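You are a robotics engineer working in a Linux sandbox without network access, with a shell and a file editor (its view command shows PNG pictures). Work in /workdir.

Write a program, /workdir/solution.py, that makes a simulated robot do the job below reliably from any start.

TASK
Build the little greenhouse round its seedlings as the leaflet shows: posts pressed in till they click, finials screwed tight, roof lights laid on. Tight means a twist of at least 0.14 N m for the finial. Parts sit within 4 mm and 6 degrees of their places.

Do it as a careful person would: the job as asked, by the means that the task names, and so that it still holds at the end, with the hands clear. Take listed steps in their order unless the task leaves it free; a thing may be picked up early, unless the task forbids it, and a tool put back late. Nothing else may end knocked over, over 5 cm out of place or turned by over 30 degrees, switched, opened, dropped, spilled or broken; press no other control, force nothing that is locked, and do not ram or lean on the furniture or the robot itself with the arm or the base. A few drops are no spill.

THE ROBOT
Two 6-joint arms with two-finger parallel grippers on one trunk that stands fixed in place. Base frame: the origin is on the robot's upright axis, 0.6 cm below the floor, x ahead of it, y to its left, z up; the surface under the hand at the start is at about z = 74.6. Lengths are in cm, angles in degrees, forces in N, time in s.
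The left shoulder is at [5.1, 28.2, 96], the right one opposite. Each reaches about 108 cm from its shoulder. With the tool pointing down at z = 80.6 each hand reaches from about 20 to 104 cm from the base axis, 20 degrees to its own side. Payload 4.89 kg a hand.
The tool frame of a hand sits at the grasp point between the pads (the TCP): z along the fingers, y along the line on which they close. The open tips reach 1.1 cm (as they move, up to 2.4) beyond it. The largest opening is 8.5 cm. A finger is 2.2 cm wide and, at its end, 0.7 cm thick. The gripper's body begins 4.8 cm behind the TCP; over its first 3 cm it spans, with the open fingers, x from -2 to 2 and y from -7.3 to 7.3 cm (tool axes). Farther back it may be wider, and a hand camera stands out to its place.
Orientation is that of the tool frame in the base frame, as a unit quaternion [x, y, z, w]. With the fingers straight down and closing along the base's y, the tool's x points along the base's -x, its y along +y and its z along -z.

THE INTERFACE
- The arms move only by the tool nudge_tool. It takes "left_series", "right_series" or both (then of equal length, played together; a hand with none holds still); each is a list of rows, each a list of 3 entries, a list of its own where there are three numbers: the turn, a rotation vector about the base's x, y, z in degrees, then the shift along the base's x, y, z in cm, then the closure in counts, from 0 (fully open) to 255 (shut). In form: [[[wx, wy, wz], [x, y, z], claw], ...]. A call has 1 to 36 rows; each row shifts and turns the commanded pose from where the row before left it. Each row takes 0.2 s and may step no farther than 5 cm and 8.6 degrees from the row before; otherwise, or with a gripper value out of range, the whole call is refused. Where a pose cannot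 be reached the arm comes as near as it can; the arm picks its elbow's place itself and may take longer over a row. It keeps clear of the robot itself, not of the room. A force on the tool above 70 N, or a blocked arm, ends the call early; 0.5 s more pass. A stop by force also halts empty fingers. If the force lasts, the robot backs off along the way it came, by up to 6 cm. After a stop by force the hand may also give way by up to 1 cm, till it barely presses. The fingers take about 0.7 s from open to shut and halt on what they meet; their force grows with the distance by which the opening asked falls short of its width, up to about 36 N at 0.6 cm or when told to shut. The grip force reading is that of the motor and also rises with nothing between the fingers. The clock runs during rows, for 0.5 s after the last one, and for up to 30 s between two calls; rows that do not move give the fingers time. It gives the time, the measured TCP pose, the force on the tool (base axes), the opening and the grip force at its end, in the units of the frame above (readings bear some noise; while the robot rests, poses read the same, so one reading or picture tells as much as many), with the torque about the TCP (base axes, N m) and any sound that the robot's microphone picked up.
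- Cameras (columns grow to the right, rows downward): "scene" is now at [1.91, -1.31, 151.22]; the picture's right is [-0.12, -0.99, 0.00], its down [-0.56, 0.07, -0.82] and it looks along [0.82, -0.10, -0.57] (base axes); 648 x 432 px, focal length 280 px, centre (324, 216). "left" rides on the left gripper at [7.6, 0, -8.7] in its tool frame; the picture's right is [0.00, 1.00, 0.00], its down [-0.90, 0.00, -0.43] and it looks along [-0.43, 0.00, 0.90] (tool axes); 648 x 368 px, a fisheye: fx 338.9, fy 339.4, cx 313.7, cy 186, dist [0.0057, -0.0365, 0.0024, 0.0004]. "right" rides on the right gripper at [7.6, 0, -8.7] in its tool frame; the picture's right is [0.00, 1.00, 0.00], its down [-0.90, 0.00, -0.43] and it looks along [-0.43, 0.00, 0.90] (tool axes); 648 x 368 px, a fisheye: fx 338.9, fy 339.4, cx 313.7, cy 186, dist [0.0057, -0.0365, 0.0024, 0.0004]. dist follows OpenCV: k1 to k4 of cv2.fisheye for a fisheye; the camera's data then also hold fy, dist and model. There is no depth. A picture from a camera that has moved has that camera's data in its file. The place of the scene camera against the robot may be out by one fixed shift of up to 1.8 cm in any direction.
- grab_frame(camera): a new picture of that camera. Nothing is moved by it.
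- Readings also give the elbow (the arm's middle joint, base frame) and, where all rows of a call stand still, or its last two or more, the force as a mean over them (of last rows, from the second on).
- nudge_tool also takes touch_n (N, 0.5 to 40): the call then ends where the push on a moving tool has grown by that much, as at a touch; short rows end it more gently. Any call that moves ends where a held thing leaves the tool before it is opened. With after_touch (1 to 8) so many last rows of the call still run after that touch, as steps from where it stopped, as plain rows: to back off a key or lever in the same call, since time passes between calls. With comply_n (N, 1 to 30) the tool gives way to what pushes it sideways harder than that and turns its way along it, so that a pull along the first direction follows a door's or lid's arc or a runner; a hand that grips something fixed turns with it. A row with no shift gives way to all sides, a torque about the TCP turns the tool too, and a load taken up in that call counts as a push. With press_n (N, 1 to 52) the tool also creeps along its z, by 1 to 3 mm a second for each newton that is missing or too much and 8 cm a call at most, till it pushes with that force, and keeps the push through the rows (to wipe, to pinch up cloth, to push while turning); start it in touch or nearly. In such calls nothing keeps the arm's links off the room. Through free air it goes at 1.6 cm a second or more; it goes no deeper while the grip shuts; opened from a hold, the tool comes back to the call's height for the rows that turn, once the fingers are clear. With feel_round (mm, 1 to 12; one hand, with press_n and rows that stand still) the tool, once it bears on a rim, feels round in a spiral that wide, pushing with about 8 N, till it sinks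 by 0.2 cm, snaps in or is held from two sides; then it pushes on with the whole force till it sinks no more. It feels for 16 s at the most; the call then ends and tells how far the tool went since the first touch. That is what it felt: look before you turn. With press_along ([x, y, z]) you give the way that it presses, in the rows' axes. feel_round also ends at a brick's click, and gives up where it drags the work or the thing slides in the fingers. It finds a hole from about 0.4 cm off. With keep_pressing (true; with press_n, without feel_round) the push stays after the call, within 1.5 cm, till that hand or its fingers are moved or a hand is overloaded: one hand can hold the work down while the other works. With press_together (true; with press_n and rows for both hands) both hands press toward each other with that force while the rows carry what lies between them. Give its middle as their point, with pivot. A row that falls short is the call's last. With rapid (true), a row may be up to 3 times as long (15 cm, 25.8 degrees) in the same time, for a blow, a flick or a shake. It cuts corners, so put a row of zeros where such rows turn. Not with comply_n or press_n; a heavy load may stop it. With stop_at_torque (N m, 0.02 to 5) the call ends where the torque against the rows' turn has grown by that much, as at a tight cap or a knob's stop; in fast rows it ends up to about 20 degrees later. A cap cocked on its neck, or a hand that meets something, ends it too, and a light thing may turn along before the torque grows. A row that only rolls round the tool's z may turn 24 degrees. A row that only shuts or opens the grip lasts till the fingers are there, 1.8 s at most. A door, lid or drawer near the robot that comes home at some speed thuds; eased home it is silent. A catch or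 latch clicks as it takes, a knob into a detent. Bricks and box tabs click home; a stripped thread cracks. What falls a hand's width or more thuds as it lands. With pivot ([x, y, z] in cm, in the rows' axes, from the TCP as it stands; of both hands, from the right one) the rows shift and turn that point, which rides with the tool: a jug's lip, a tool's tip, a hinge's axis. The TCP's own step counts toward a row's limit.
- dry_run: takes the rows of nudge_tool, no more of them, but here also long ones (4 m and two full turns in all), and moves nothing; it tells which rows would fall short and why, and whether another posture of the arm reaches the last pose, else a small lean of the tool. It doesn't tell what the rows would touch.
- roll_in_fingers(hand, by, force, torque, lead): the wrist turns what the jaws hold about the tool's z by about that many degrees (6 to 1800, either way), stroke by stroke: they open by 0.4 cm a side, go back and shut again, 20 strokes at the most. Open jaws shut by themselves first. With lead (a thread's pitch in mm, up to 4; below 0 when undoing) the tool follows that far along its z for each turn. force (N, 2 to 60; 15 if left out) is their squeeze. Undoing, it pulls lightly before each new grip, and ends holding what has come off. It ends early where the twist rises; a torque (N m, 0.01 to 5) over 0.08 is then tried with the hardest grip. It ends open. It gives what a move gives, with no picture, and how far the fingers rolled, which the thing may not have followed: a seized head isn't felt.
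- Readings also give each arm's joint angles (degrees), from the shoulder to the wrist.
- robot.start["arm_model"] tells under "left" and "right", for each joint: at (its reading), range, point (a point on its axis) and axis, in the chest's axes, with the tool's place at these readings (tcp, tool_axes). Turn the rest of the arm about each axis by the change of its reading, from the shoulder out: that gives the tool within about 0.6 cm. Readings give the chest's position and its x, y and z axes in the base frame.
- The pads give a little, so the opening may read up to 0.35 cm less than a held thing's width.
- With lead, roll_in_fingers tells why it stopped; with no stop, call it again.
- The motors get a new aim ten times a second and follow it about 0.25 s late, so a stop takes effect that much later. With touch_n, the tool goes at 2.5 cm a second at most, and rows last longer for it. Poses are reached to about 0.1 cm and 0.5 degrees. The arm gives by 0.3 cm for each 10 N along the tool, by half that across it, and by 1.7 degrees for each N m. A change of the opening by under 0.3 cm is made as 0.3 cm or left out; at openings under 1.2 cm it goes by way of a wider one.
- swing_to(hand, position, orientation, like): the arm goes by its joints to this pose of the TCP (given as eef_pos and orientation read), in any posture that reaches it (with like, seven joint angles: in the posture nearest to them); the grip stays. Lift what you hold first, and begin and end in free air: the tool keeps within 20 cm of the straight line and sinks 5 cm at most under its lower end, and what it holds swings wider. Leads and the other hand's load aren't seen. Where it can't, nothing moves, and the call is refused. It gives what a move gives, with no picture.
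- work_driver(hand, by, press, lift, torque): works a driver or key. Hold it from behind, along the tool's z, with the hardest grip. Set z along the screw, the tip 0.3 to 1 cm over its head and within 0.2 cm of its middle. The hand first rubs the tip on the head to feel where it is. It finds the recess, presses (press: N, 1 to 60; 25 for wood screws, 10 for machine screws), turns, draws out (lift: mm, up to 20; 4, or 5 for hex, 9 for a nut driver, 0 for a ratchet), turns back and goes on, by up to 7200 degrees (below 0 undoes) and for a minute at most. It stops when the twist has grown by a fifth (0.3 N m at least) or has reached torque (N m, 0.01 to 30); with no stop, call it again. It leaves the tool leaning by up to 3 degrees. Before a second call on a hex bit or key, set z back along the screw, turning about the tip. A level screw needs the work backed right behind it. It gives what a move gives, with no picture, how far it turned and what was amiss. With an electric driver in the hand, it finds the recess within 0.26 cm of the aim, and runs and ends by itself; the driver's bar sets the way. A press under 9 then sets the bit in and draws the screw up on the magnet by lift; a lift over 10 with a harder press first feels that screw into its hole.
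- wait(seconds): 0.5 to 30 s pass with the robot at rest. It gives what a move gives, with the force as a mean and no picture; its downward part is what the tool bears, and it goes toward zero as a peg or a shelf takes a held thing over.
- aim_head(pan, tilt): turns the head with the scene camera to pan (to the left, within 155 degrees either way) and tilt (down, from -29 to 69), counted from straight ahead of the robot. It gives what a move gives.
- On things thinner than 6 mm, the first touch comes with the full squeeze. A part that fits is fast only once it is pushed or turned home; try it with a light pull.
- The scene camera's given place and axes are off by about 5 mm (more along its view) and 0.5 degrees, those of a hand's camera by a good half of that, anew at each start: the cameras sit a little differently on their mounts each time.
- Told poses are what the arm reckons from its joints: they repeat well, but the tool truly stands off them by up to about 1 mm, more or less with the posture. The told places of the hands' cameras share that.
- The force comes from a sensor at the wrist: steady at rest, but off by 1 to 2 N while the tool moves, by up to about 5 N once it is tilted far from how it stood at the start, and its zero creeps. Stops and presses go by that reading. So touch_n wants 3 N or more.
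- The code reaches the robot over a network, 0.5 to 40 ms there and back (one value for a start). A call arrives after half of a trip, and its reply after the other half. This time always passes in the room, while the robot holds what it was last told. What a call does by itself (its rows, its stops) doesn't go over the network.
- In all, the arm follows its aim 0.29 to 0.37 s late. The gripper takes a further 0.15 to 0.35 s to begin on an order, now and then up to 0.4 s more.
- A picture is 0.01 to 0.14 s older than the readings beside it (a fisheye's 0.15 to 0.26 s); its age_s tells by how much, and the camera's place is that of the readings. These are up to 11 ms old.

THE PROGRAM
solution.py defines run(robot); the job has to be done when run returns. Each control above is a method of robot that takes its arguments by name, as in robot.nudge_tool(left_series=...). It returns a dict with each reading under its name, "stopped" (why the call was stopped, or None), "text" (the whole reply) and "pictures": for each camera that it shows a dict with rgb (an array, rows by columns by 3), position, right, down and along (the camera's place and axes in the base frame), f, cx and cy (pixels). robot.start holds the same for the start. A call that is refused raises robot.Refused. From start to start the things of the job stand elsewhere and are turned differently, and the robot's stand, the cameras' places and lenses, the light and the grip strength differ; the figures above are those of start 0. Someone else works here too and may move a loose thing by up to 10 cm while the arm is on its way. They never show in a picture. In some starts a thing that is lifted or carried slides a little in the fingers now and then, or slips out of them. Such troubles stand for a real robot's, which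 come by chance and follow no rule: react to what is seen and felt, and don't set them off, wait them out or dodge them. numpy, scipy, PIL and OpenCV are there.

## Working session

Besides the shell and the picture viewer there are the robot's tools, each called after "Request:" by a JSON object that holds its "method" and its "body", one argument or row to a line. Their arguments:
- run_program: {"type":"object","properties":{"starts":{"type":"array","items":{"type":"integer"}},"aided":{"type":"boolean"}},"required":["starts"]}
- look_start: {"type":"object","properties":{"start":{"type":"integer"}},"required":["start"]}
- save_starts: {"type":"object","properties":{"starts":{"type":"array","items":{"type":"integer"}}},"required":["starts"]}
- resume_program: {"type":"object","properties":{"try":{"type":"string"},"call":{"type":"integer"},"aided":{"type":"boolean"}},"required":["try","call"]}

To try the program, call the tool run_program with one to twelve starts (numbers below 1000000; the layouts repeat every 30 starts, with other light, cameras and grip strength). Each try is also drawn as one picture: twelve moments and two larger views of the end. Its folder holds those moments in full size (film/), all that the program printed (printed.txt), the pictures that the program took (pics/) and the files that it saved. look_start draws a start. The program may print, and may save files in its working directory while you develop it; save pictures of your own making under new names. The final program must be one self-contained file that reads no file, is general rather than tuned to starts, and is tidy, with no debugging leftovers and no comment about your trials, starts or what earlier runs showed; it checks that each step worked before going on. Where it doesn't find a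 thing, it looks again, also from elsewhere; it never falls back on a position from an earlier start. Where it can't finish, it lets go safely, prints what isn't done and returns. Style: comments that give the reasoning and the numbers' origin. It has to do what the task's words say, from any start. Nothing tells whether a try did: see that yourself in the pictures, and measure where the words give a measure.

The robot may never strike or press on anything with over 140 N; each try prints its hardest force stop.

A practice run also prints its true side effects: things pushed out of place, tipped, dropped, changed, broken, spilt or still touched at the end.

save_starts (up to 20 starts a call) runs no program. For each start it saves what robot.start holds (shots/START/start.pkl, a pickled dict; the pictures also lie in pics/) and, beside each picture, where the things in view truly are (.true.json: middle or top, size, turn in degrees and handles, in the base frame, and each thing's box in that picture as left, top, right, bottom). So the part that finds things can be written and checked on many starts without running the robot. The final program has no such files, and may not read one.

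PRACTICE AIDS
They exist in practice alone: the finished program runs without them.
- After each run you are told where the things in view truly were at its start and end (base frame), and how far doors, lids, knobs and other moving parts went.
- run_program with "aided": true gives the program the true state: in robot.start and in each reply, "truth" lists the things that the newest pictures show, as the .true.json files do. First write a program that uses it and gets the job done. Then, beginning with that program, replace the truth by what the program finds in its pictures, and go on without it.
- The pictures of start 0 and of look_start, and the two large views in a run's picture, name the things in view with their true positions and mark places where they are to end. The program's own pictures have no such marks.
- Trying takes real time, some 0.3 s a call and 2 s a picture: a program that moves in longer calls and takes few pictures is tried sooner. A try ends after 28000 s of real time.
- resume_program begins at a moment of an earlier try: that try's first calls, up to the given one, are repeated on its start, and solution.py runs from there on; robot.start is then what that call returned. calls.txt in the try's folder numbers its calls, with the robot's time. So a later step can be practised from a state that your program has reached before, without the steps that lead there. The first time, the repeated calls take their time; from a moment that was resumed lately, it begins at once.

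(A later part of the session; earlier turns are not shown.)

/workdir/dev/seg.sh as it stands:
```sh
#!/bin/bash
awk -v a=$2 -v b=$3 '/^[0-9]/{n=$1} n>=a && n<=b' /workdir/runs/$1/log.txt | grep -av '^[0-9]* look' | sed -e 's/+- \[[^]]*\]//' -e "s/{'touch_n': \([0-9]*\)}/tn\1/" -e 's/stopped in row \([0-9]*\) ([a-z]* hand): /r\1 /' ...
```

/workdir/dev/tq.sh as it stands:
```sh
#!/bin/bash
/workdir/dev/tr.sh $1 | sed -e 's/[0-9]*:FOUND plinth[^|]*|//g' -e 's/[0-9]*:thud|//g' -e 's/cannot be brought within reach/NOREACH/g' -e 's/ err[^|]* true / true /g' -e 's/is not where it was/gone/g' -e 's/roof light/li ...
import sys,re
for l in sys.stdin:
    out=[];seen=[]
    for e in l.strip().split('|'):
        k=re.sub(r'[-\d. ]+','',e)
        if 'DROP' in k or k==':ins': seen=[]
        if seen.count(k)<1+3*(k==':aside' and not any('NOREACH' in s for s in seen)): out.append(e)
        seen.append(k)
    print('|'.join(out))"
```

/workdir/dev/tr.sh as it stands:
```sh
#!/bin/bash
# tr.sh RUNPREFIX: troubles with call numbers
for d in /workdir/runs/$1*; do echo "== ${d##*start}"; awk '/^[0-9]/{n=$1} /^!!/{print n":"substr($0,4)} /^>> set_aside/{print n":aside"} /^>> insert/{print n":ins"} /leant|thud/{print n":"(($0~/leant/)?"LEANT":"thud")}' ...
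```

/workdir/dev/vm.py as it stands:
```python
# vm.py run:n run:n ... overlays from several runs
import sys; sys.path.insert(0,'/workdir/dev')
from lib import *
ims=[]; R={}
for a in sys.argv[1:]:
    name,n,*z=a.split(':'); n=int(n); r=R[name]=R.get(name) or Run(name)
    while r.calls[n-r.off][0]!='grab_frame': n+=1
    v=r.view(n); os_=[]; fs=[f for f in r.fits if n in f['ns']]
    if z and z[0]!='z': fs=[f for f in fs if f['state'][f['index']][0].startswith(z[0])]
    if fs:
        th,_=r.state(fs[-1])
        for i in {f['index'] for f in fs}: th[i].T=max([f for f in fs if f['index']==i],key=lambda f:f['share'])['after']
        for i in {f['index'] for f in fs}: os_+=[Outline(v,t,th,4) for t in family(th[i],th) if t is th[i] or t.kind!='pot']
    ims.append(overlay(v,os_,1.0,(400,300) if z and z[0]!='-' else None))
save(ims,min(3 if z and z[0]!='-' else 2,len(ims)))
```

Request:
{"method": "run_program", "body": {
  "starts": [2,4,7,8,10,11,17,13],
  "aided": true
}}

```text
start 2: the program ran to its end; ended at 1910 s after 655 calls; force stops 0; side effects: none; picture: runs/019_start2/film.png
truly, at the start (base frame, cm): greenhouse plinth middle [86.6, -6.2, 74.3], turned -1.0 degrees; potted seedling middle [63.8, -34.6, 76.2], turned -28.0 degrees; potted seedling middle [85.9, -22.4, 76.2], turned -89.0 degrees; potted seedling middle [72.0, -54.7, 76.2], turned 27.0 degrees; potted seedling middle [73.7, -33.2, 76.2], turned 96.0 degrees; potted seedling middle [66.4, -47.0, 76.2], turned 172.0 degrees; long pane middle [99.4, 16.8, 78.6], turned -105.0 degrees; short pane middle [90.8, 19.2, 78.6], turned -105.0 degrees; long pane middle [95.1, 18.0, 78.6], turned -105.0 degrees; short pane middle [86.4, 20.4, 78.6], turned -105.0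 degrees; gable middle [68.1, 16.5, 76.4], turned -1.0 degrees; roof light middle [81.5, -37.7, 74.5], turned -94.0 degrees; gable middle [72.6, 21.1, 76.4], turned -6.0 degrees; roof light middle [99.9, -45.7, 74.5], turned -48.0 degrees; ridge beam middle [63.0, -6.5, 73.6], turned 90.0 degrees; corner post middle [79.3, 31.4, 79.7], turned -97.0 degrees
truly, at the end (base frame, cm): greenhouse plinth middle [73.0, -4.3, 74.3], turned 0.0 degrees; potted seedling middle [63.8, -34.7, 76.2], turned -26.0 degrees; potted seedling middle [85.9, -22.4, 76.2], turned -89.0 degrees; potted seedling middle [72.0, -54.7, 76.2], turned 27.0 degrees; potted seedling middle [73.7, -33.2, 76.2], turned 96.0 degrees; potted seedling middle [66.4, -47.0, 76.2], turned 172.0 degrees; long pane middle [99.4, 16.8, 78.6], turned -105.0 degrees; short pane middle [90.8, 19.2, 78.6], turned -105.0 degrees; long pane middle [95.1, 18.0, 78.6], turned -105.0 degrees; short pane middle [86.4, 20.4, 78.6], turned -105.0 degrees; gable middle [63.1, -4.4, 88.8], turned 0.0 degrees; roof light middle [73.1, -9.3, 89.0], turned 1.0 degrees; gable middle [82.8, -4.2, 88.8], turned 0.0 degrees; roof light middle [73.1, 0.7, 89.0], turned 1.0 degrees; ridge beam middle [72.9, -4.3, 90.8], turned 0.0 degrees; corner post middle [82.7, 2.1, 80.3], turned -180.0 degrees

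start 4: the program ran to its end; ended at 1485 s after 831 calls; force stops 6, the hardest at 93 N; side effects: gh finial0 on the floor; picture: runs/019_start4/film.png
truly, at the start (base frame, cm): greenhouse plinth middle [86.2, -0.2, 75.1], turned -40.0 degrees; potted seedling middle [70.4, -45.4, 77.0], turned -116.0 degrees; potted seedling middle [76.0, -37.1, 77.0], turned 102.0 degrees; potted seedling middle [79.0, -22.8, 77.0], turned -102.0 degrees; potted seedling middle [67.5, -36.6, 77.0], turned -14.0 degrees; potted seedling middle [70.1, -22.0, 77.0], turned 114.0 degrees; long pane middle [97.1, 26.4, 79.4], turned -92.0 degrees; short pane middle [88.1, 26.7, 79.4], turned -92.0 degrees; long pane middle [92.6, 26.5, 79.4], turned -92.0 degrees; short pane middle [83.6, 26.9, 79.4], turned -92.0 degrees; gable middle [69.4, 42.6, 77.1], turned 86.0 degrees; roof light middle [88.3, -31.1, 75.3], turned -89.0 degrees; gable middle [65.8, 25.4, 77.1], turned -30.0 degrees; roof light middle [103.8, -27.2, 75.3], turned -90.0 degrees; ridge beam middle [68.1, -5.2, 74.4], turned -90.0 degrees; corner post middle [77.1, 32.8, 80.5], turned -87.0 degrees
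truly, at the end (base frame, cm): greenhouse plinth middle [74.3, 0.4, 75.1], turned -65.0 degrees; potted seedling middle [70.4, -45.4, 77.0], turned -116.0 degrees; potted seedling middle [76.0, -37.1, 77.0], turned 102.0 degrees; potted seedling middle [79.0, -22.8, 77.0], turned -102.0 degrees; potted seedling middle [67.5, -36.6, 77.0], turned -14.0 degrees; potted seedling middle [70.1, -22.0, 77.0], turned 114.0 degrees; long pane middle [97.1, 26.4, 79.4], turned -92.0 degrees; short pane middle [88.1, 26.7, 79.4], turned -92.0 degrees; long pane middle [92.6, 26.5, 79.4], turned -92.0 degrees; short pane middle [83.6, 26.9, 79.4], turned -92.0 degrees; gable middle [71.9, 19.4, 76.2], turned -177.0 degrees; roof light middle [76.7, 0.4, 79.5], turned -66.0 degrees; gable middle [64.3, 4.2, 79.5], turned -53.0 degrees; roof light middle [74.0, 1.7, 77.7], turned -74.0 degrees; ridge beam middle [76.0, 1.3, 76.8], turned 103.0 degrees; corner post middle [89.8, 6.7, 74.8], turned -51.0 degrees

start 7: the program ran to its end; ended at 151 s after 80 calls; force stops 0; side effects: none; picture: runs/019_start7/film.png
truly, at the start (base frame, cm): greenhouse plinth middle [82.7, -6.2, 76.1], turned -100.0 degrees; potted seedling middle [68.4, -21.9, 78.0], turned 5.0 degrees; potted seedling middle [58.8, -52.0, 78.0], turned 143.0 degrees; potted seedling middle [93.4, -27.9, 78.0], turned -24.0 degrees; potted seedling middle [65.9, -28.9, 78.0], turned -118.0 degrees; potted seedling middle [71.4, -43.9, 78.0], turned -39.0 degrees; long pane middle [100.4, 18.0, 80.5], turned -105.0 degrees; short pane middle [91.7, 20.3, 80.5], turned -105.0 degrees; long pane middle [96.0, 19.2, 80.5], turned -105.0 degrees; short pane middle [87.4, 21.5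, 80.5], turned -105.0 degrees; gable middle [66.4, 32.8, 78.2], turned 176.0 degrees; roof light middle [80.6, -38.2, 76.3], turned -97.0 degrees; gable middle [68.9, 17.2, 78.2], turned -7.0 degrees; roof light middle [97.8, -44.0, 76.3], turned -55.0 degrees; ridge beam middle [66.9, -6.2, 75.4], turned -81.0 degrees; corner post middle [80.2, 31.5, 81.5], turned -96.0 degrees
truly, at the end (base frame, cm): greenhouse plinth middle [82.7, -6.2, 76.1], turned -100.0 degrees; potted seedling middle [68.4, -21.9, 78.0], turned 5.0 degrees; potted seedling middle [58.8, -52.0, 78.0], turned 143.0 degrees; potted seedling middle [93.4, -27.9, 78.0], turned -24.0 degrees; potted seedling middle [65.9, -28.9, 78.0], turned -118.0 degrees; potted seedling middle [71.4, -43.9, 78.0], turned -39.0 degrees; long pane middle [100.4, 18.0, 80.5], turned -105.0 degrees; short pane middle [91.7, 20.3, 80.5], turned -105.0 degrees; long pane middle [96.0, 19.2, 80.5], turned -105.0 degrees; short pane middle [87.4, 21.5, 80.5], turned -105.0 degrees; gable middle [66.4, 32.8, 78.2], turned 176.0 degrees; roof light middle [80.4, -38.2, 76.3], turned -97.0 degrees; gable middle [68.9, 17.2, 78.2], turned -7.0 degrees; roof light middle [97.8, -44.0, 76.3], turned -55.0 degrees; ridge beam middle [80.8, -42.4, 76.6], turned 166.0 degrees; corner post middle [80.2, 31.5, 81.5], turned -96.0 degrees

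start 8: the program ran to its end; ended at 1356 s after 619 calls; force stops 0; side effects: none; picture: runs/019_start8/film.png
truly, at the start (base frame, cm): greenhouse plinth middle [87.1, -5.8, 74.2], turned 79.0 degrees; potted seedling middle [75.3, -34.9, 76.1], turned -139.0 degrees; potted seedling middle [79.2, -25.5, 76.1], turned -68.0 degrees; potted seedling middle [77.1, -48.7, 76.1], turned 27.0 degrees; potted seedling middle [70.6, -18.0, 76.1], turned -61.0 degrees; potted seedling middle [68.1, -38.6, 76.1], turned 88.0 degrees; long pane middle [98.5, 33.0, 78.5], turned -73.0 degrees; short pane middle [89.9, 30.4, 78.5], turned -73.0 degrees; long pane middle [94.2, 31.7, 78.5], turned -73.0 degrees; short pane middle [85.6, 29.1, 78.5], turned -73.0 degrees; gable middle [62.0, 27.9, 76.3], turned -178.0 degrees; roof light middle [89.6, -34.8, 74.4], turned -94.0 degrees; gable middle [70.7, 19.0, 76.3], turned 7.0 degrees; roof light middle [111.1, -33.5, 74.4], turned -121.0 degrees; ridge beam middle [66.2, 6.0, 73.5], turned -79.0 degrees; corner post middle [74.6, 35.2, 79.6], turned -85.0 degrees
truly, at the end (base frame, cm): greenhouse plinth middle [81.2, 2.0, 74.2], turned 94.0 degrees; potted seedling middle [75.3, -34.9, 76.1], turned -139.0 degrees; potted seedling middle [78.0, -25.3, 76.1], turned -82.0 degrees; potted seedling middle [77.1, -48.7, 76.1], turned 27.0 degrees; potted seedling middle [70.6, -18.0, 76.1], turned -61.0 degrees; potted seedling middle [68.1, -38.6, 76.1], turned 88.0 degrees; long pane middle [100.1, 33.6, 78.5], turned -78.0 degrees; short pane middle [91.3, 31.8, 78.5], turned -78.0 degrees; long pane middle [95.7, 32.7, 78.5], turned -78.0 degrees; short pane middle [86.8, 31.4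, 78.5], turned -78.0 degrees; gable middle [81.9, -7.7, 88.7], turned 94.0 degrees; roof light middle [84.6, -30.2, 74.4], turned -104.0 degrees; gable middle [80.5, 11.8, 88.7], turned 94.0 degrees; roof light middle [86.2, 2.4, 88.9], turned -86.0 degrees; ridge beam middle [81.1, 2.0, 90.7], turned 94.0 degrees; corner post middle [74.3, 11.4, 80.2], turned -86.0 degrees

start 10: the program ran to its end; ended at 1093 s after 532 calls; force stops 0; side effects: gh finial1 on the floor; picture: runs/019_start10/film.png
truly, at the start (base frame, cm): greenhouse plinth middle [80.3, -13.9, 74.8], turned -98.0 degrees; potted seedling middle [63.8, -34.6, 76.7], turned -177.0 degrees; potted seedling middle [95.1, -13.0, 76.7], turned -81.0 degrees; potted seedling middle [73.0, -60.9, 76.7], turned 58.0 degrees; potted seedling middle [72.3, -39.9, 76.7], turned 107.0 degrees; potted seedling middle [67.6, -51.3, 76.7], turned 117.0 degrees; long pane middle [99.0, 6.9, 79.1], turned -98.0 degrees; short pane middle [90.1, 8.2, 79.1], turned -98.0 degrees; long pane middle [94.5, 7.6, 79.1], turned -98.0 degrees; short pane middle [85.6, 8.8, 79.1], turned -98.0 degrees; gable middle [64.4, 6.3, 76.8], turned 22.0 degrees; roof light middle [82.0, -45.0, 75.0], turned -93.0 degrees; gable middle [72.8, 12.2, 76.8], turned -2.0 degrees; roof light middle [94.4, -47.9, 75.0], turned -98.0 degrees; ridge beam middle [62.8, -18.5, 74.1], turned -100.0 degrees; corner post middle [78.6, 23.4, 80.2], turned -91.0 degrees
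truly, at the end (base frame, cm): greenhouse plinth middle [70.7, -12.2, 74.8], turned -99.0 degrees; potted seedling middle [63.8, -34.6, 76.7], turned -177.0 degrees; potted seedling middle [95.1, -13.0, 76.7], turned -81.0 degrees; potted seedling middle [73.0, -60.9, 76.7], turned 58.0 degrees; potted seedling middle [72.3, -39.9, 76.7], turned 107.0 degrees; potted seedling middle [68.3, -50.5, 76.7], turned 115.0 degrees; long pane middle [99.0, 6.9, 79.1], turned -98.0 degrees; short pane middle [90.1, 8.2, 79.1], turned -98.0 degrees; long pane middle [94.5, 7.6, 79.1], turned -98.0 degrees; short pane middle [85.6, 8.8, 79.1], turned -98.0 degrees; gable middle [69.2, -21.9, 89.3], turned 81.0 degrees; roof light middle [65.8, -11.5, 89.4], turned -99.0 degrees; gable middle [72.2, -2.6, 89.3], turned -99.0 degrees; roof light middle [75.6, -13.1, 89.4], turned -99.0 degrees; ridge beam middle [70.8, -12.3, 91.2], turned -99.0 degrees; corner post middle [66.0, -1.5, 80.8], turned -99.0 degrees

start 11: the program ran to its end; ended at 1048 s after 445 calls; force stops 0; side effects: none; picture: runs/019_start11/film.png
truly, at the start (base frame, cm): greenhouse plinth middle [92.7, -2.6, 74.5], turned 93.0 degrees; potted seedling middle [68.9, -24.7, 76.4], turned -177.0 degrees; potted seedling middle [76.9, 3.7, 76.4], turned 40.0 degrees; potted seedling middle [66.5, -31.4, 76.4], turned 180.0 degrees; potted seedling middle [77.8, -36.6, 76.4], turned -41.0 degrees; potted seedling middle [72.8, -17.6, 76.4], turned -118.0 degrees; long pane middle [98.0, 26.8, 78.8], turned -96.0 degrees; short pane middle [89.0, 27.8, 78.8], turned -96.0 degrees; long pane middle [93.5, 27.3, 78.8], turned -96.0 degrees; short pane middle [84.5, 28.3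, 78.8], turned -96.0 degrees; gable middle [65.3, 30.9, 76.5], turned -12.0 degrees; roof light middle [86.2, -30.1, 74.7], turned -91.0 degrees; gable middle [71.9, 31.6, 76.5], turned -3.0 degrees; roof light middle [102.5, -28.2, 74.7], turned -102.0 degrees; ridge beam middle [68.3, 9.2, 73.8], turned 102.0 degrees; corner post middle [77.5, 37.2, 79.9], turned -89.0 degrees
truly, at the end (base frame, cm): greenhouse plinth middle [77.3, 3.2, 74.5], turned 79.0 degrees; potted seedling middle [68.5, -24.9, 76.4], turned -177.0 degrees; potted seedling middle [90.8, 43.5, 76.4], turned 56.0 degrees; potted seedling middle [66.5, -31.4, 76.4], turned 180.0 degrees; potted seedling middle [77.8, -36.6, 76.4], turned -41.0 degrees; potted seedling middle [73.1, -17.3, 76.4], turned -115.0 degrees; long pane middle [98.0, 26.8, 78.8], turned -96.0 degrees; short pane middle [89.0, 27.8, 78.8], turned -96.0 degrees; long pane middle [93.5, 27.3, 78.8], turned -96.0 degrees; short pane middle [84.6, 28.3, 78.8], turned -96.0 degrees; gable middle [75.5, -6.4, 89.0], turned -101.0 degrees; roof light middle [72.4, 4.2, 89.1], turned -101.0 degrees; gable middle [79.1, 12.8, 89.0], turned -101.0 degrees; roof light middle [82.2, 2.4, 89.1], turned -101.0 degrees; ridge beam middle [77.3, 3.2, 90.9], turned 79.0 degrees; corner post middle [85.3, 11.7, 80.5], turned 169.0 degrees

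start 17: the program ran to its end; ended at 1326 s after 566 calls; force stops 0; side effects: none; picture: runs/019_start17/film.png
truly, at the start (base frame, cm): greenhouse plinth middle [86.5, -23.3, 75.3], turned -114.0 degrees; potted seedling middle [68.1, -50.7, 77.2], turned -26.0 degrees; potted seedling middle [70.3, -60.4, 77.2], turned -167.0 degrees; potted seedling middle [68.9, -42.8, 77.2], turned 100.0 degrees; potted seedling middle [59.9, -22.0, 77.2], turned -83.0 degrees; potted seedling middle [63.0, -62.0, 77.2], turned -36.0 degrees; long pane middle [99.1, 2.8, 79.7], turned -97.0 degrees; short pane middle [90.2, 3.8, 79.7], turned -97.0 degrees; long pane middle [94.7, 3.3, 79.7], turned -97.0 degrees; short pane middle [85.7, 4.4, 79.7], turned -97.0 degrees; gable middle [81.4, 20.8, 77.4], turned -91.0 degrees; roof light middle [81.2, -51.3, 75.5], turned -93.0 degrees; gable middle [71.0, -1.6, 77.4], turned -3.0 degrees; roof light middle [95.4, -60.4, 75.5], turned 62.0 degrees; ridge beam middle [65.1, -20.4, 74.6], turned -93.0 degrees; corner post middle [78.5, 14.1, 80.7], turned -98.0 degrees
truly, at the end (base frame, cm): greenhouse plinth middle [80.6, -19.1, 75.3], turned -40.0 degrees; potted seedling middle [68.1, -50.7, 77.2], turned -26.0 degrees; potted seedling middle [70.3, -60.4, 77.2], turned -167.0 degrees; potted seedling middle [68.9, -42.8, 77.2], turned 100.0 degrees; potted seedling middle [63.1, -26.2, 77.2], turned -130.0 degrees; potted seedling middle [63.0, -62.0, 77.2], turned -36.0 degrees; long pane middle [99.1, 2.8, 79.7], turned -97.0 degrees; short pane middle [90.2, 3.8, 79.7], turned -97.0 degrees; long pane middle [94.7, 3.3, 79.7], turned -97.0 degrees; short pane middle [85.7, 4.4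, 79.7], turned -97.0 degrees; gable middle [73.0, -12.9, 89.8], turned -39.0 degrees; roof light middle [77.5, -22.9, 90.0], turned -39.0 degrees; gable middle [88.1, -25.2, 89.8], turned -40.0 degrees; roof light middle [83.8, -15.3, 90.0], turned 141.0 degrees; ridge beam middle [80.6, -19.0, 91.8], turned 141.0 degrees; corner post middle [69.0, -17.7, 81.3], turned -130.0 degrees

start 13: the program ran to its end; ended at 1183 s after 658 calls; force stops 0; side effects: gh gable1 on the floor; picture: runs/019_start13/film.png
truly, at the start (base frame, cm): greenhouse plinth middle [82.8, -14.2, 75.8], turned -4.0 degrees; potted seedling middle [80.6, -33.3, 77.7], turned 127.0 degrees; potted seedling middle [66.0, -35.6, 77.7], turned -40.0 degrees; potted seedling middle [69.8, -53.1, 77.7], turned -9.0 degrees; potted seedling middle [58.3, -38.0, 77.7], turned 12.0 degrees; potted seedling middle [66.1, -44.8, 77.7], turned 132.0 degrees; long pane middle [98.7, 11.9, 80.1], turned -91.0 degrees; short pane middle [89.7, 12.2, 80.1], turned -91.0 degrees; long pane middle [94.2, 12.0, 80.1], turned -91.0 degrees; short pane middle [85.2, 12.3, 80.1], turned -91.0 degrees; gable middle [73.0, 13.9, 77.9], turned 171.0 degrees; roof light middle [77.8, -48.9, 76.0], turned 83.0 degrees; gable middle [87.1, 28.0, 77.9], turned 94.0 degrees; roof light middle [95.0, -49.7, 76.0], turned 27.0 degrees; ridge beam middle [61.4, -13.5, 75.1], turned -100.0 degrees; corner post middle [78.4, 15.7, 81.2], turned -95.0 degrees
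truly, at the end (base frame, cm): greenhouse plinth middle [78.5, -16.1, 75.8], turned -18.0 degrees; potted seedling middle [80.6, -33.3, 77.7], turned 127.0 degrees; potted seedling middle [66.0, -35.6, 77.7], turned -40.0 degrees; potted seedling middle [63.8, -61.0, 77.7], turned -30.0 degrees; potted seedling middle [58.3, -38.0, 77.7], turned 12.0 degrees; potted seedling middle [63.1, -48.8, 77.7], turned 126.0 degrees; long pane middle [98.7, 11.9, 80.1], turned -91.0 degrees; short pane middle [89.7, 12.2, 80.1], turned -91.0 degrees; long pane middle [94.2, 12.0, 80.1], turned -91.0 degrees; short pane middle [85.2, 12.3, 80.1], turned -91.0 degrees; gable middle [85.2, -18.2, 89.7], turned 162.0 degrees; roof light middle [77.8, -48.9, 76.0], turned 83.0 degrees; gable middle [45.1, 21.8, 3.9], turned 148.0 degrees; roof light middle [95.0, -49.7, 76.0], turned 27.0 degrees; ridge beam middle [76.5, -15.4, 84.7], turned -18.0 degrees; corner post middle [72.0, 0.5, 75.8], turned 86.0 degrees
```

```bash
cd /workdir; dev/tq.sh 019
```

```text
== 10
22:aside|33:DROP beam|49:FOUND beam [64.1 -45.2 0.5 ] tilt 0 true 0|49:aside|63:aside|73:DROP gable|83:FOUND gable [64.4 6.7 3.3 ] tilt 0 true 0|83:aside|123:ins|145:ins|167:ins|190:ins|210:ins|235:DROP gable|245:FOUND gable [72.7 12.4 3.3 ] tilt 0 true 0|253:ins|279:ins|303:ins|324:finial gone|336:FOUND finial [64.0 18.9 1.2] tilt 0|344:ins|345:DROP finial|373:FOUND finial [63.4 -0.4 1.2] tilt 0|373:a finial is not seen|445:a finial is not seen; giving up|445:SKIPPED finial 1|454:ins|455:DROP light|471:FOUND light [87.6 -32.7 1.4 ] tilt 0 true 4|479:ins|499:DROP light|509:FOUND light [82.0 -45.6 1.4 ] tilt 0 true 0|517:ins|531:END|
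== 11
22:aside|32:DROP beam|48:FOUND beam [72.9 -24.8 0.5 ] tilt 0 true 0|48:aside|63:aside|102:ins|125:ins|147:ins|169:ins|192:ins|213:ins|238:ins|259:ins|287:ins|288:DROP finial|304:FOUND finial [82.1 34.5 1.2] tilt 0|304:aside|311:arm meets something on its way to finial|317:aside|341:ins|365:ins|366:DROP light|382:FOUND light [92.7 -13.7 1.4 ] tilt 0 true 0|391:ins|414:DROP light|424:FOUND light [87.0 -30.3 1.4 ] tilt 0 true 0|432:ins|444:END|
== 13
48:DROP post|58:FOUND post [77.0 0.7 6.5 ] tilt 1 true 0|66:ins|88:ins|111:ins|132:ins|133:DROP post|149:FOUND post [68.3 -4.9 0.9 ] tilt 90 true 90|159:ins|189:ins|212:ins|246:gable does not sit right|252:FOUND gable [69.0 -13.3 16.2] tilt 5 true 5|262:ins|280:gable does not sit right|286:FOUND gable [69.1 -13.3 16.3] tilt 6 true 5|294:ins|295:DROP gable|322:FOUND gable [69.2 -13.1 16.3] tilt 5 true 0|322:a gable is not seen|376:a gable is not seen; giving up|376:SKIPPED gable 1|384:ins|385:DROP beam|401:FOUND beam [60.2 -12.7 0.5 ] tilt 0 true 0|410:ins|430:beam does not sit right|442:FOUND beam [76.6 -15.5 11.5] tilt 35 true 33|446:beam gone|476:beam gone; giving up|476:SKIPPED beam 1|484:ins|485:DROP finial|501:FOUND finial [65.0 -51.8 1.2] tilt 0|510:ins|523:finial does not screw tight|538:FOUND finial [98.7 -32.6 1.2] tilt 0|538:aside|556:finial gone|568:aside|590:ins|594:plinth gone|615:ins|619:plinth gone|640:ins|644:plinth gone; giving up|644:Not finished, since plinth gone. Still to be fitted: 2 x finial, 2 x light.|
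== 17
22:aside|37:aside|46:DROP gable|56:FOUND gable [66.8 -15.4 3.3 ] tilt 0 true 0|56:aside|95:ins|96:DROP post|112:FOUND post [88.9 -11.4 0.9 ] tilt 90 true 0|112:aside|135:ins|159:ins|179:ins|200:ins|223:ins|246:ins|247:DROP gable|263:FOUND gable [68.3 1.3 4.6] tilt 3 true 3|273:ins|298:fingers have missed beam|310:FOUND beam [67.6 -2.9 0.5 ] tilt 0 true 0|318:ins|319:DROP beam|335:FOUND beam [62.6 -1.3 0.5 ] tilt 0 true 0|343:ins|371:ins|394:ins|407:finial does not screw tight|433:FOUND finial [73.0 -13.0 1.2] tilt 0|433:a finial is not seen|445:aside|467:ins|494:DROP light|504:FOUND light [81.0 -51.4 1.4 ] tilt 0 true 0|512:ins|513:DROP light|523:FOUND light [93.2 -51.4 1.4 ] tilt 0 true 0|531:ins|551:ins|565:END|
== 2
22:aside|32:DROP beam|42:FOUND beam [62.4 -16.9 0.5 ] tilt 0 true 0|42:aside|51:fingers have missed beam|63:aside|78:aside|116:ins|117:DROP post|133:FOUND post [74.2 -5.0 3.5] tilt 89 true 0|141:ins|164:ins|183:ins|206:ins|207:DROP post|223:FOUND post [75.1 27.2 2.7 ] tilt 89 true 0|231:ins|250:ins|271:ins|296:ins|320:ins|321:DROP finial|331:FOUND finial [94.8 -25.3 1.2] tilt 0|339:ins|340:DROP finial|350:FOUND finial [67.2 -18.2 1.2] tilt 0|358:ins|373:finial does not screw tight|405:FOUND finial [68.0 19.2 1.2] tilt 0|414:ins|424:finial does not screw tight|439:FOUND finial [88.1 -2.3 1.2] tilt 0|448:ins|506:finial does not screw tight|532:FOUND finial [82.9 -4.0 1.2] tilt 0|532:a finial is not seen; giving up|532:SKIPPED finial 1|532:aside|532:finial NOREACH|562:finial NOREACH; giving up|571:ins|572:DROP light|594:FOUND light [80.6 -31.5 4.0] tilt 17 true 18|602:ins|621:ins|622:DROP light|632:FOUND light [99.7 -45.5 1.4 ] tilt 0 true 0|640:ins|654:END|
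== 4
22:aside|32:DROP beam|42:FOUND beam [68.1 -5.4 0.5 ] tilt 0 true 0|42:aside|56:aside|96:ins|117:ins|137:ins|157:ins|158:DROP post|174:FOUND post [71.0 18.1 0.9 ] tilt 90 true 90|174:aside|189:aside|203:aside|220:stopped in row 3 (left hand): force on tool passed its limit at 73 N (readings are from after stop); commanded pose is now measured one|232:arm meets something on its way to post|258:arm meets something on its way to post; giving up|258:SKIPPED post 1|267:ins|268:DROP gable|284:FOUND gable [65.8 1.9 2.3] tilt 110 true 0|284:aside|284:gable NOREACH|308:gable NOREACH; giving up|308:SKIPPED gable 1|318:DROP gable|328:FOUND gable [69.1 42.6 3.3 ] tilt 0 true 0|336:ins|354:gable does not sit right|366:FOUND gable [71.8 19.2 2.3] tilt 88 true 89|366:aside|367:stopped in row 15 (left hand): force on tool passed its limit at 80 N (readings are from after stop); commanded pose is now measured one|367:aside|368:aside|371:aside|372:stopped in row 7 (left hand): force on tool passed its limit at 76 N (readings are from after stop); commanded pose is now measured one; giving up|372:SKIPPED gable 1|381:ins|401:beam does not sit right|413:FOUND beam [75.6 1.0 2.9] tilt 14 true 0|413:aside|413:beam NOREACH|437:beam NOREACH; giving up|437:SKIPPED beam 1|446:ins|447:DROP finial|474:FOUND finial [55.7 -11.5 1.2] tilt 0|474:a finial is not seen|570:a finial is not seen; giving up|570:SKIPPED finial 1|570:aside|570:finial NOREACH|600:finial NOREACH; giving up|609:ins|610:DROP light|620:FOUND light [87.9 -31.6 1.4 ] tilt 0 true 0|630:DROP light|640:FOUND light [103.8 -27.4 1.4 ] tilt 0 true 0|648:ins|665:light does not sit right|677:FOUND light [74.1 1.6 4.8] tilt 13 true 168|687:fingers have missed light|717:fingers have missed light; giving up|717:SKIPPED light 1|726:ins|744:light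 does not sit right|756:FOUND light [77.3 0.5 6.4] tilt 46 true 133|767:fingers have missed light|830:fingers have missed light; giving up|830:SKIPPED light 1|830:END|
== 7
22:aside|33:DROP beam|49:FOUND beam [80.8 -42.4 1.8] tilt 11 true 0|49:aside|49:beam NOREACH|73:beam NOREACH; giving up|73:Not finished, since beam NOREACH. Still to be fitted: 4 x post, 2 x gable, 1 x beam, 2 x finial, 2 x light.|
== 8
22:aside|31:DROP gable|41:FOUND gable [68.6 41.3 3.3 ] tilt 0 true 90|41:aside|43:gable gone|49:aside|57:aside|71:aside|110:ins|130:ins|151:ins|171:ins|184:aside|198:aside|205:arm meets something on its way to gable|211:FOUND gable [83.0 42.1 1.0] tilt 89 true 90|211:aside|226:aside|264:ins|265:DROP gable|275:FOUND gable [66.0 20.6 3.3 ] tilt 0 true 5|283:ins|308:ins|331:ins|332:DROP beam|342:FOUND beam [66.1 5.7 0.5 ] tilt 0 true 0|350:ins|374:ins|375:DROP finial|385:FOUND finial [66.9 -28.1 1.2] tilt 0|394:ins|411:aside|421:DROP finial|431:FOUND finial [94.0 15.5 1.2] tilt 0|431:aside|453:ins|477:ins|478:DROP light|494:FOUND light [84.7 -30.2 1.4 ] tilt 0 true 180|496:light has moved|500:light gone|516:ins|517:DROP light|533:FOUND light [102.7 -32.1 1.4 ] tilt 0 true 0|541:ins|559:light gone|565:FOUND light [84.7 -30.2 1.4 ] tilt 0 true 180|572:arm meets something on its way to light|618:light gone; giving up|618:SKIPPED light 1|618:END|
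```

```bash
cd /workdir && dev/seg.sh 019_start13 149 182 | grep -av 'fallen\|seek\|fit 145'; python dev/vm.py 019_start13:145:post 019_start13:161:- 019_start13:165:- 019_start13:191:-
```

```text
!! FOUND post [68.35 -4.98 0.9 ] tilt 90 err [-0.25 -0.48 -0.05] true 90
>> install post [9.8 -6.3 2.4]|0
>> grasp post[66.08 -9.21 75.45] left tilt -40 cost 9.5
150 l 13 [1.05 19.65 -11.47] 159 p [72.71 3.16 83.57] F [0.0 -1.2 0.0] w 3.16
 fit 151 post [-0.02 0.06 0. 0.24 -0.08 -0.32] 0.91/0.88 of 62
152 l 3 [-1.08 -2.04 -2.65] 159 p [71.6 1.05 80.93] F [0.6 -0.8 0.0] w 3.16
 fit 153 post [0.03 0.02 0. 0.07 -0.05 0.1 ] 0.98/0.98 of 50
154 l 2 [0.04 0.09 0. ] 159 p [71.64 1.15 80.95] F [0.8 -0.3 0.2] w 3.16
155 l 12 [-1.36 -2.56 -3.47] 159 tn4 p [70.34 -1.37 77.42] F [1.1 -1.9 0.1] w 3.16
156 l 1 [-0.06 -0.04 0.06] 159 p [70.34 -1.36 77.42] F [1.1 -1.5 -0.2] w 3.16
157 l 1 [-0.06 -0.05 0.06] 159 p [70.21 -1.44 77.54] F [1.4 -0.3 -0.8] w 3.16
158 l 1 [0. 0. 0.] 255 p [70.21 -1.44 77.54] F [1.4 -0.5 -0.8] w 1.8
159 l 5 [0. 0. 4.5] 255 p [70.22 -1.45 82.02] F [0.7 -1.3 -0.8] w 1.8
>> insert [9.8 -6.3 2.4]|0
160 l 20 [-1.06 -4.98 7.7 ] 255 p [69.13 -6.41 89.82] F [-0.5 -0.7 -2.3] w 1.8
 fit 161 post held [-0.03 -0.04 0.06 -0.08 0.12 -0. ] 0.60/0.60 of 46
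 fit 161 post held [0.06 -0.04 0.24 -0.08 -1.08 -0. ] 0.40/0.47 of 46
 fit 161 post held [0.04 -0.04 0. -0.06 -0.26 -0. ] 0.27/0.06 of 46
 fit 161 post held [0.04 -0.04 0. -0.06 -0.29 -0. ] 0.27/0.06 of 46
 fit 161 post held [-0.09 -0.02 0.05 -0.25 -0.45 -0. ] 0.55/0.53 of 45
 fit 161 plinth [0.24 -0.1 0. 0. 0. 0.02] 0.81/0.61 of 334
162 l 3 [0.1 -0.74 -1.76] 255 p [69.19 -7.16 88.03] F [-0.9 -1.2 -2.5] w 1.8
163 l 14 [0.05 0.01 -1.97] 255 tn4 p [69.22 -7.15 86.49] F [-0.1 -1.3 -1.5] w 1.8 r14 TOUCH
gauge post -0.16947689014224632
164 l 2 [0.22 0.65 0.6 ] 255 p [69.43 -6.46 87.04] F [0.0 -0.6 -2.5] w 1.8
 fit 165 post held [-0.09 0.02 -0. 0.03 1.6 0. ] 0.54/0.59 of 43
 fit 165 post held [0.28 0.02 -0.04 0.06 4.26 0. ] 0.58/0.54 of 49
 fit 165 plinth [0.06 -0.01 0. 0. 0. 0.53] 0.75/0.47 of 310
 fit 165 plinth [0.06 -0.01 0. 0. 0. 0.55] 0.75/0.45 of 310
166 l 1 [0.04 -0.18 -0.17] 255 p [69.41 -6.69 86.94] F [-0.3 -1.1 -2.2] w 1.8
167 l 1 [0.06 0.05 -0.07] 255 p [69.53 -6.59 86.84] F [-0.2 -1.2 -2.6] w 1.8
168 l 1 [-0.06 -0.05 0.03] 255 p [69.52 -6.66 86.84] F [-0.3 -1.3 -2.2] w 1.8
169 l 7 [-0.05 0.02 -0.97] 255 tn4 p [69.41 -6.62 85.91] F [-1.0 -1.0 -2.2] w 1.8
170 l 8 [0.07 -0.02 -1.14] 255 tn4 p [69.39 -6.64 85.65] F [-0.6 -1.2 -1.4] w 1.8 r5 TOUCH
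height 0.3968709111907316
171 l 4 [0.09 0.01 -1.18] 255 tn10 p [69.49 -6.64 85.6] F [-0.5 -1.9 -2.0] w 1.8 r4 TOUCH
172 l 2 [0. 0. 0.] 255 {'press_n': 8 'feel_round': 3 'press_along': [0 0 -1]} p [69.64 -6.65 85.42] F [-3.9 -2.1 4.3] w 1.8 the left tool went since t
173 l 2 [0. 0. 0.5] 255 p [69.76 -6.65 85.64] F [-0.8 -0.8 -2.6] w 1.8
174 l 10 [0. 0. -2.] 255 tn6 p [69.72 -6.63 85.47] F [0.3 -1.1 -2.0] w 1.8 r4 TOUCH
height 0.1944943870795015
175 l 12 [0. 0. -3.] 255 tn22 p [69.78 -6.62 85.22] F [-0.2 -1.0 -2.7] w 1.8 r7 TOUCH
176 l 12 [0. 0. -3.] 255 tn32 p [69.71 -6.65 83.2] F [-3.3 1.7 13.2] w 1.8
177 l 12 [0. 0. -3.] 255 tn40 p [69.77 -6.73 80.5] F [-1.9 1.8 19.3] w 1.8
178 l 10 [0. 0. 2.] 255 tn3 p [69.82 -6.73 80.54] F [0.8 -0.1 -0.9] w 1.8 r5 TOUCH
>> let_go plinth[78.79 -16.16 74.37]
179 l 1 [0. 0. 0.] 171 p [69.72 -6.72 80.55] F [-0.6 -0.7 -2.3] w 2.84
180 l 4 [0. 0. 4.5] 171 p [69.75 -6.64 84.99] F [-0.9 -0.9 -2.7] w 2.84
## checkpoint 180 w
>> install gable [-9.8 0. 12.4]|90
>> grasp gable[72.96 13.74 74.55] right tilt 0 cost 2.5
181 l 20 [-31.75 38.64 21.01] 171 p [37.99 31.98 106.03] F [-0.5 -1.8 -0.4] w 2.84
182 r 21 [34.75 44.19 -19.61] 159 p [72.67 12.17 86.36] F [-0.6 0.5 1.9] w 3.2
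```

View /workdir/view/m.png

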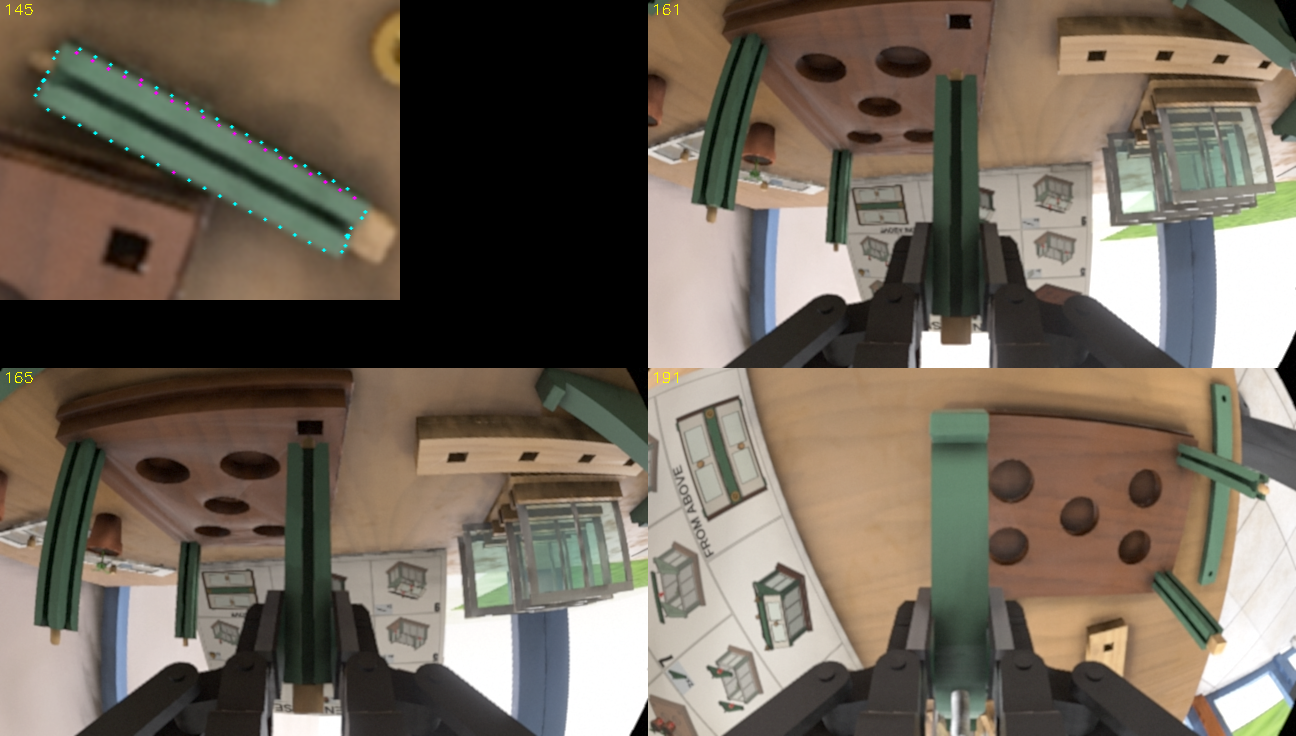

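```bash
cd /workdir && dev/seg.sh 019_start4 174 233 110 | grep -av 'fallen\|seek\| fit\|checkpoint'; dev/seg.sh 019_start4 366 368 110 | grep -av 'fallen\|seek\| fit\|checkpoint'
```

```text
!! FOUND post [71.05 18.12 0.9 ] tilt 90 err [0.05 -0.08 -0.05] true 90
>> install post [9.8 6.3 2.4]|0
>> set_aside post[68.82 22.37 74.75] 
>> grasp post[68.82 22.37 74.75] left tilt 0 cost 0.9
175 l 11 [-6.86 15.69 -9.01] 159 p [69.1 21.78 85.43] F [0.9 -0.6 -0.2] w 3.15
177 l 2 [-0.22 0.05 -3.48] 159 p [68.86 21.87 81.95] F [0.4 0.1 -0.2] w 3.15
179 l 2 [0.03 -0.02 -0.01] 159 p [68.97 21.86 81.92] F [0.1 0.7 -0.4] w 3.15
180 l 12 [-0.08 -0.01 -4.48] 159 tn4 p [68.8 21.83 77.5] F [0.5 0.1 -0.6] w 3.15
181 l 1 [0.09 0.02 -0.06] 159 p [68.88 21.84 77.41] F [0.5 0.0 -0.6] w 3.15
182 l 1 [0. 0. 0.] 255 p [68.88 21.84 77.42] F [0.4 0.0 -0.3] w 1.81
183 l 5 [0. 0. 4.5] 255 p [68.87 21.84 81.95] F [0.0 -0.1 -0.9] w 1.81
>> put_down [62.17 37.67 74.75]|-178
184 l 13 [-6.1 15.86 -1.53] 255 p [62.8 37.69 80.41] F [0.7 0.2 -0.4] w 1.81
185 l 1 [-0.03 0.01 -0.49] 255 p [62.8 37.7 79.93] F [0.9 0.0 -0.5] w 1.81
186 l 5 [-0.03 -0. -2.01] 255 tn4 p [62.73 37.71 77.91] F [0.3 0.4 -0.5] w 1.81
187 l 7 [0.04 -0.01 -0.99] 255 tn4 p [62.73 37.7 77.4] F [0.9 0.0 0.1] w 1.81 r7 TOUCH
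>> let_go 
188 l 1 [0. 0. 0.] 171 p [62.72 37.7 77.4] F [0.6 0.1 -0.4] w 2.79
189 l 4 [0. 0. 4.5] 171 p [62.75 37.69 81.89] F [0.4 0.0 -0.8] w 2.79
>> set_aside post[62.17 37.67 74.75] 
>> grasp post[62.17 37.67 74.75] left tilt 0 cost 1.4
190 l 4 [0.02 0.01 2.71] 159 p [62.76 37.7 84.61] F [0.4 0.4 -0.6] w 3.19
192 l 3 [-0.07 -0.05 -3.52] 159 p [62.71 37.61 81.12] F [0.3 0.2 -0.1] w 3.15
194 l 2 [0.01 0.05 -0.03] 159 p [62.74 37.72 81.12] F [0.1 -0.2 -0.2] w 3.19
195 l 12 [-0.02 -0.06 -4.53] 159 tn4 p [62.75 37.62 76.5] F [0.8 0.6 -0.3] w 3.15
196 l 1 [0. 0. 0.] 255 p [62.75 37.62 76.49] F [0.7 0.7 -0.3] w 1.81
197 l 5 [0. 0. 4.5] 255 p [62.75 37.61 80.97] F [0.2 0.7 -1.1] w 1.81
>> put_down [87.63 4.75 74.75]|-88
198 l 21 [24.86 -32.23 -1.47] 255 p [87.61 5.32 79.55] F [0.6 0.4 -0.1] w 1.81
199 l 1 [-0. 0.06 -0.55] 255 p [87.65 5.41 79.01] F [0.8 0.1 -0.7] w 1.81
200 l 5 [-0.04 -0.03 -2.01] 255 tn4 p [87.66 5.37 76.99] F [0.2 0.7 -1.0] w 1.81
201 l 7 [-0.05 0.01 -0.99] 255 tn4 p [87.56 5.39 76.52] F [0.9 0.2 0.1] w 1.81 r7 TOUCH
>> let_go 
202 l 1 [0. 0. 0.] 171 p [87.56 5.39 76.52] F [0.7 0.1 -0.2] w 2.79
203 l 4 [0. 0. 4.5] 171 p [87.59 5.4 81.06] F [0.9 0.3 -0.3] w 2.79
>> set_aside post[87.63 4.75 74.75] 
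>> grasp post[87.63 4.75 74.75] left tilt 0 cost 1.2
204 l 28 [-0.37 8.74 4.39] 159 p [87.14 14.15 85.42] F [0.2 0.2 0.0] w 3.19
206 l 2 [-0.05 -0.05 -3.43] 159 p [87.1 14.07 81.96] F [0.2 0.2 -0.2] w 3.19
208 l 2 [0.03 0.05 0.11] 159 p [87.08 14.17 82.09] F [0.0 0.6 -0.3] w 3.19
209 l 12 [0.05 -0.05 -4.52] 159 tn4 p [87.1 14.18 77.51] F [0.7 0.3 -0.3] w 3.19
210 l 1 [0. 0. 0.] 255 p [87.09 14.19 77.51] F [0.5 0.2 0.5] w 1.81
211 l 5 [0. 0. 4.5] 255 p [87.1 14.16 81.99] F [0.8 0.4 -1.0] w 1.81
>> put_down [93.36 3.34 74.75]|-43
212 l 11 [-0.73 -4.42 -1.6 ] 255 p [86.4 9.71 80.4] F [0.9 0.7 -0.1] w 1.81
213 l 1 [-0.03 0.03 -0.51] 255 p [86.43 9.68 79.92] F [0.4 0.2 -0.5] w 1.81
214 l 5 [-0.06 0.06 -2.03] 255 tn4 p [86.32 9.77 77.86] F [-0.1 0.4 -0.4] w 1.81
215 l 7 [0.05 -0.03 -0.97] 255 tn4 p [86.34 9.77 77.53] F [0.4 0.3 0.5] w 1.81 r6 TOUCH
>> let_go 
216 l 1 [0. 0. 0.] 171 p [86.34 9.77 77.52] F [0.0 0.2 -0.2] w 2.79
217 l 4 [0. 0. 4.5] 171 p [86.36 9.75 82.0] F [0.5 0.1 -1.2] w 2.79
>> grasp post[93.36 3.34 74.75] left tilt -40 cost 10.7
218 l 30 [-3.28 3.01 0.86] 159 p [83.4 12.89 84.55] F [8.6 1.9 30.4] w 3.19
220 l 3 [1.23 -1.59 -4.35] 159 p [84.39 12.4 82.58] F [-0.7 3.4 -1.9] w 3.15 stops so far: 1 the hardest at 73
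!! r3 the force on the tool passed its limit at 73 N (the readings are from after the stop); the commanded pos
>> install post [9.8 6.3 2.4]|0
>> grasp post[93.25 3.4 74.75] left tilt -40 cost 10.9
221 l 8 [-1.41 0.41 0.31] 159 p [83.24 13.06 84.04] F [8.1 6.8 18.6] w 3.15 stops so far: 1 the hardest at 73 
223 l 3 [1.4 -1.81 -3.82] 159 p [84.68 12.02 82.3] F [0.6 25.8 43.9] w 3.4 stops so far: 1 the hardest at 73 N
225 l 2 [0.01 -0.75 -2.04] 159 p [85.35 11.56 81.48] F [-0.7 2.3 -1.7] w 4.37 stops so far: 2 the hardest at 7
!! r2 the force on the tool passed its limit at 76 N (the readings are from after the stop); the commanded pos
>> install post [9.8 6.3 2.4]|0
>> grasp post[93.29 3.39 74.75] left tilt -40 cost 10.6
226 l 8 [-2.28 1.2 1.5 ] 159 p [83.21 12.82 84.02] F [1.0 -1.1 11.5] w 3.23 stops so far: 2 the hardest at 76 
228 l 3 [1.46 -1.57 -3.73] 159 p [84.62 11.81 81.78] F [2.1 13.5 36.7] w 3.4 stops so far: 2 the hardest at 76
230 l 2 [0.07 -0.52 -1.47] 159 p [85.21 11.74 81.91] F [-0.4 23.8 47.5] w 3.44 stops so far: 2 the hardest at 
231 l 15 [1.59 -2.39 -5.07] 159 tn4 p [85.29 11.67 81.7] F [-1.5 1.2 -1.6] w 3.23 stops so far: 2 the hardest 
232 l 3 [-1.88 1.72 3.09] 159 p [83.45 13.37 84.9] F [-1.3 0.5 -2.5] w 3.23 stops so far: 2 the hardest at 76 
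!! the arm meets something on its way to the post; trying again
>> find_again post[93.27 3.43 74.75]
233 l 22 [-2.45 -6.7 22.02] 0 p [80.89 6.76 106.89] F [0.4 0.0 -0.8] w 8.53 stops so far: 2 the hardest at 76 
!! FOUND gable [71.86 19.22 2.31] tilt 88 err [-0.04 -0.18 -0.03] true 89
>> install gable [9.8 0. 12.4]|90
>> set_aside gable[71.17 22.45 76.08] 
>> grasp gable[71.17 22.45 76.08] left tilt -40 cost 9.4
367 l 15 [-3.36 3.24 -13.08] 195 p [73.41 10.49 88.23] F [-1.4 0.1 3.7] w 1.99 stops so far: 3 the hardest at 
!! r15 the force on the tool passed its limit at 80 N (the readings are from after the stop); the commanded po
>> install gable [9.8 0. 12.4]|90
>> set_aside gable[71.17 22.45 76.08] 
>> grasp gable[71.17 22.45 76.08] left tilt -40 cost 9.4
368 l 7 [-0.19 0.05 -3.82] 195 p [73.53 10.5 87.84] F [0.2 -1.5 -1.1] w 2.04 stops so far: 4 the hardest at 80
!! r7 the force on the tool passed its limit at 79 N (the readings are from after the stop); the commanded pos
>> install gable [9.8 0. 12.4]|90
>> set_aside gable[71.17 22.45 76.08] 
>> grasp gable[71.17 22.45 76.08] left tilt -40 cost 9.4
```

```bash
cd /workdir && dev/seg.sh 019_start17 386 407 170 | grep -av 'fallen\|seek\|checkpoint'; python dev/vm.py 019_start17:396:finial 019_start17:400:finial 019_start17:400:plinth 019_start2:327:finial 019_start2:346:finial 019_start2:360:finial 019_start2:401:finial 019_start2:416:finial 019_start2:450:finial
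```

```text
386 r 4 [0. 0. 4.5] 157 p [88.28 -25.58 99.68] F [0.2 -0.8 0.7] w 3.27
>> install finial [9.8 0. 18.1]|0
>> grasp finial[60.53 -16.35 74.15] right tilt 0 cost 3.2
387 r 15 [-27.75 9.23 -14.95] 147 p [60.54 -16.3 84.75] F [0.6 0.1 0.9] w 3.57
 fit 388 finial [0.03 0.05 0. 0. 0. 0. ] 0.84/0.82 of 53
389 r 3 [0.02 0. -3.52] 147 p [60.59 -16.28 81.21] F [1.5 -0.3 0.9] w 3.57
 fit 390 finial [0.02 0.02 0. 0. 0. 0.01] 0.77/0.69 of 52
 fit 390 finial [0.02 0.02 0. 0. 0. 0.09] 0.77/0.69 of 52
391 r 2 [-0.01 0. 0.02] 147 p [60.59 -16.29 81.2] F [1.4 -0.5 0.8] w 3.57
392 r 12 [-0.01 0.01 -4.47] 147 tn4 p [60.58 -16.27 76.78] F [0.3 -0.5 1.1] w 3.57
393 r 1 [0. 0. 0.] 255 p [60.58 -16.27 76.77] F [0.2 -0.5 1.3] w 2.16
394 r 5 [0. 0. 4.5] 255 p [60.55 -16.28 81.3] F [1.4 -0.3 0.6] w 2.16
>> insert [9.8 0. 18.1]|0
395 r 16 [12.46 3.3 17.35] 255 p [72.96 -12.96 98.63] F [0.2 0.3 0.2] w 2.16
 fit 396 finial held [0.04 -0.01 -0.06 -0. -0.21 0. ] 0.89/0.86 of 42
 fit 396 plinth [0.05 0.01 0. 0. 0. -0.03] 0.87/0.82 of 321
397 r 3 [-0.35 -0.5 -1.52] 255 p [72.66 -13.48 97.13] F [0.3 -0.4 0.9] w 2.16
398 r 14 [-0.04 0.02 -2.02] 255 tn4 p [72.68 -13.47 95.71] F [0.9 -0.3 1.8] w 2.16 r14 TOUCH
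gauge finial 0.00206003512356856
399 r 2 [0.37 0.53 0.6 ] 255 p [73.03 -12.99 96.34] F [0.6 -0.1 0.8] w 2.16
 fit 400 finial held [0. -0.01 0. 0. -0.42 0. ] 0.88/0.88 of 46
 fit 400 plinth [-0.02 -0.04 0. 0. 0. -0.09] 0.85/0.86 of 302
401 r 1 [0.02 0.02 -0.23] 255 p [73.04 -12.96 96.1] F [0.7 0.4 -0.1] w 2.16
402 r 7 [0.01 -0.01 -0.99] 255 tn4 p [73.04 -12.95 95.54] F [1.7 -1.1 1.2] w 2.19 r7 TOUCH
height 0.7303400638640625
403 r 6 [0.01 -0.02 -1.53] 255 tn10 p [73.04 -12.95 95.41] F [1.4 0.8 1.0] w 2.16 r4 TOUCH
height 0.6001760447809232
404 roll_ r 0 {'by': 800 'force': 20 'torque': 0.2 'lead': 1} p [72.89 -12.98 95.23] F [0.8 0.3 1.1] w 0.57 heard: thud fingers rolled: 100.0 strokes: 2 stopped: the grip
405 r 10 [0.15 0.03 0.3 ] 238 p [73.05 -13.01 95.45] F [1.1 0.1 0.3] w 0.6
406 roll_ r 0 {'by': 800 'force': 20 'torque': 0.2 'lead': 1} p [73.01 -13.01 95.52] F [0.6 -0.4 1.3] w 1.29 fingers rolled: 19.0 strokes: 2 stopped: it turns too hard or
407 roll_ r 0 {'by': 800 'force': 20 'torque': 0.2 'lead': 1} p [73.01 -13.01 95.52] F [0.7 -0.4 1.3] w 0.0 fingers rolled: 0.0 strokes: 0 stopped: the jaws are shut and 
!! the finial does not screw tight; trying again
```

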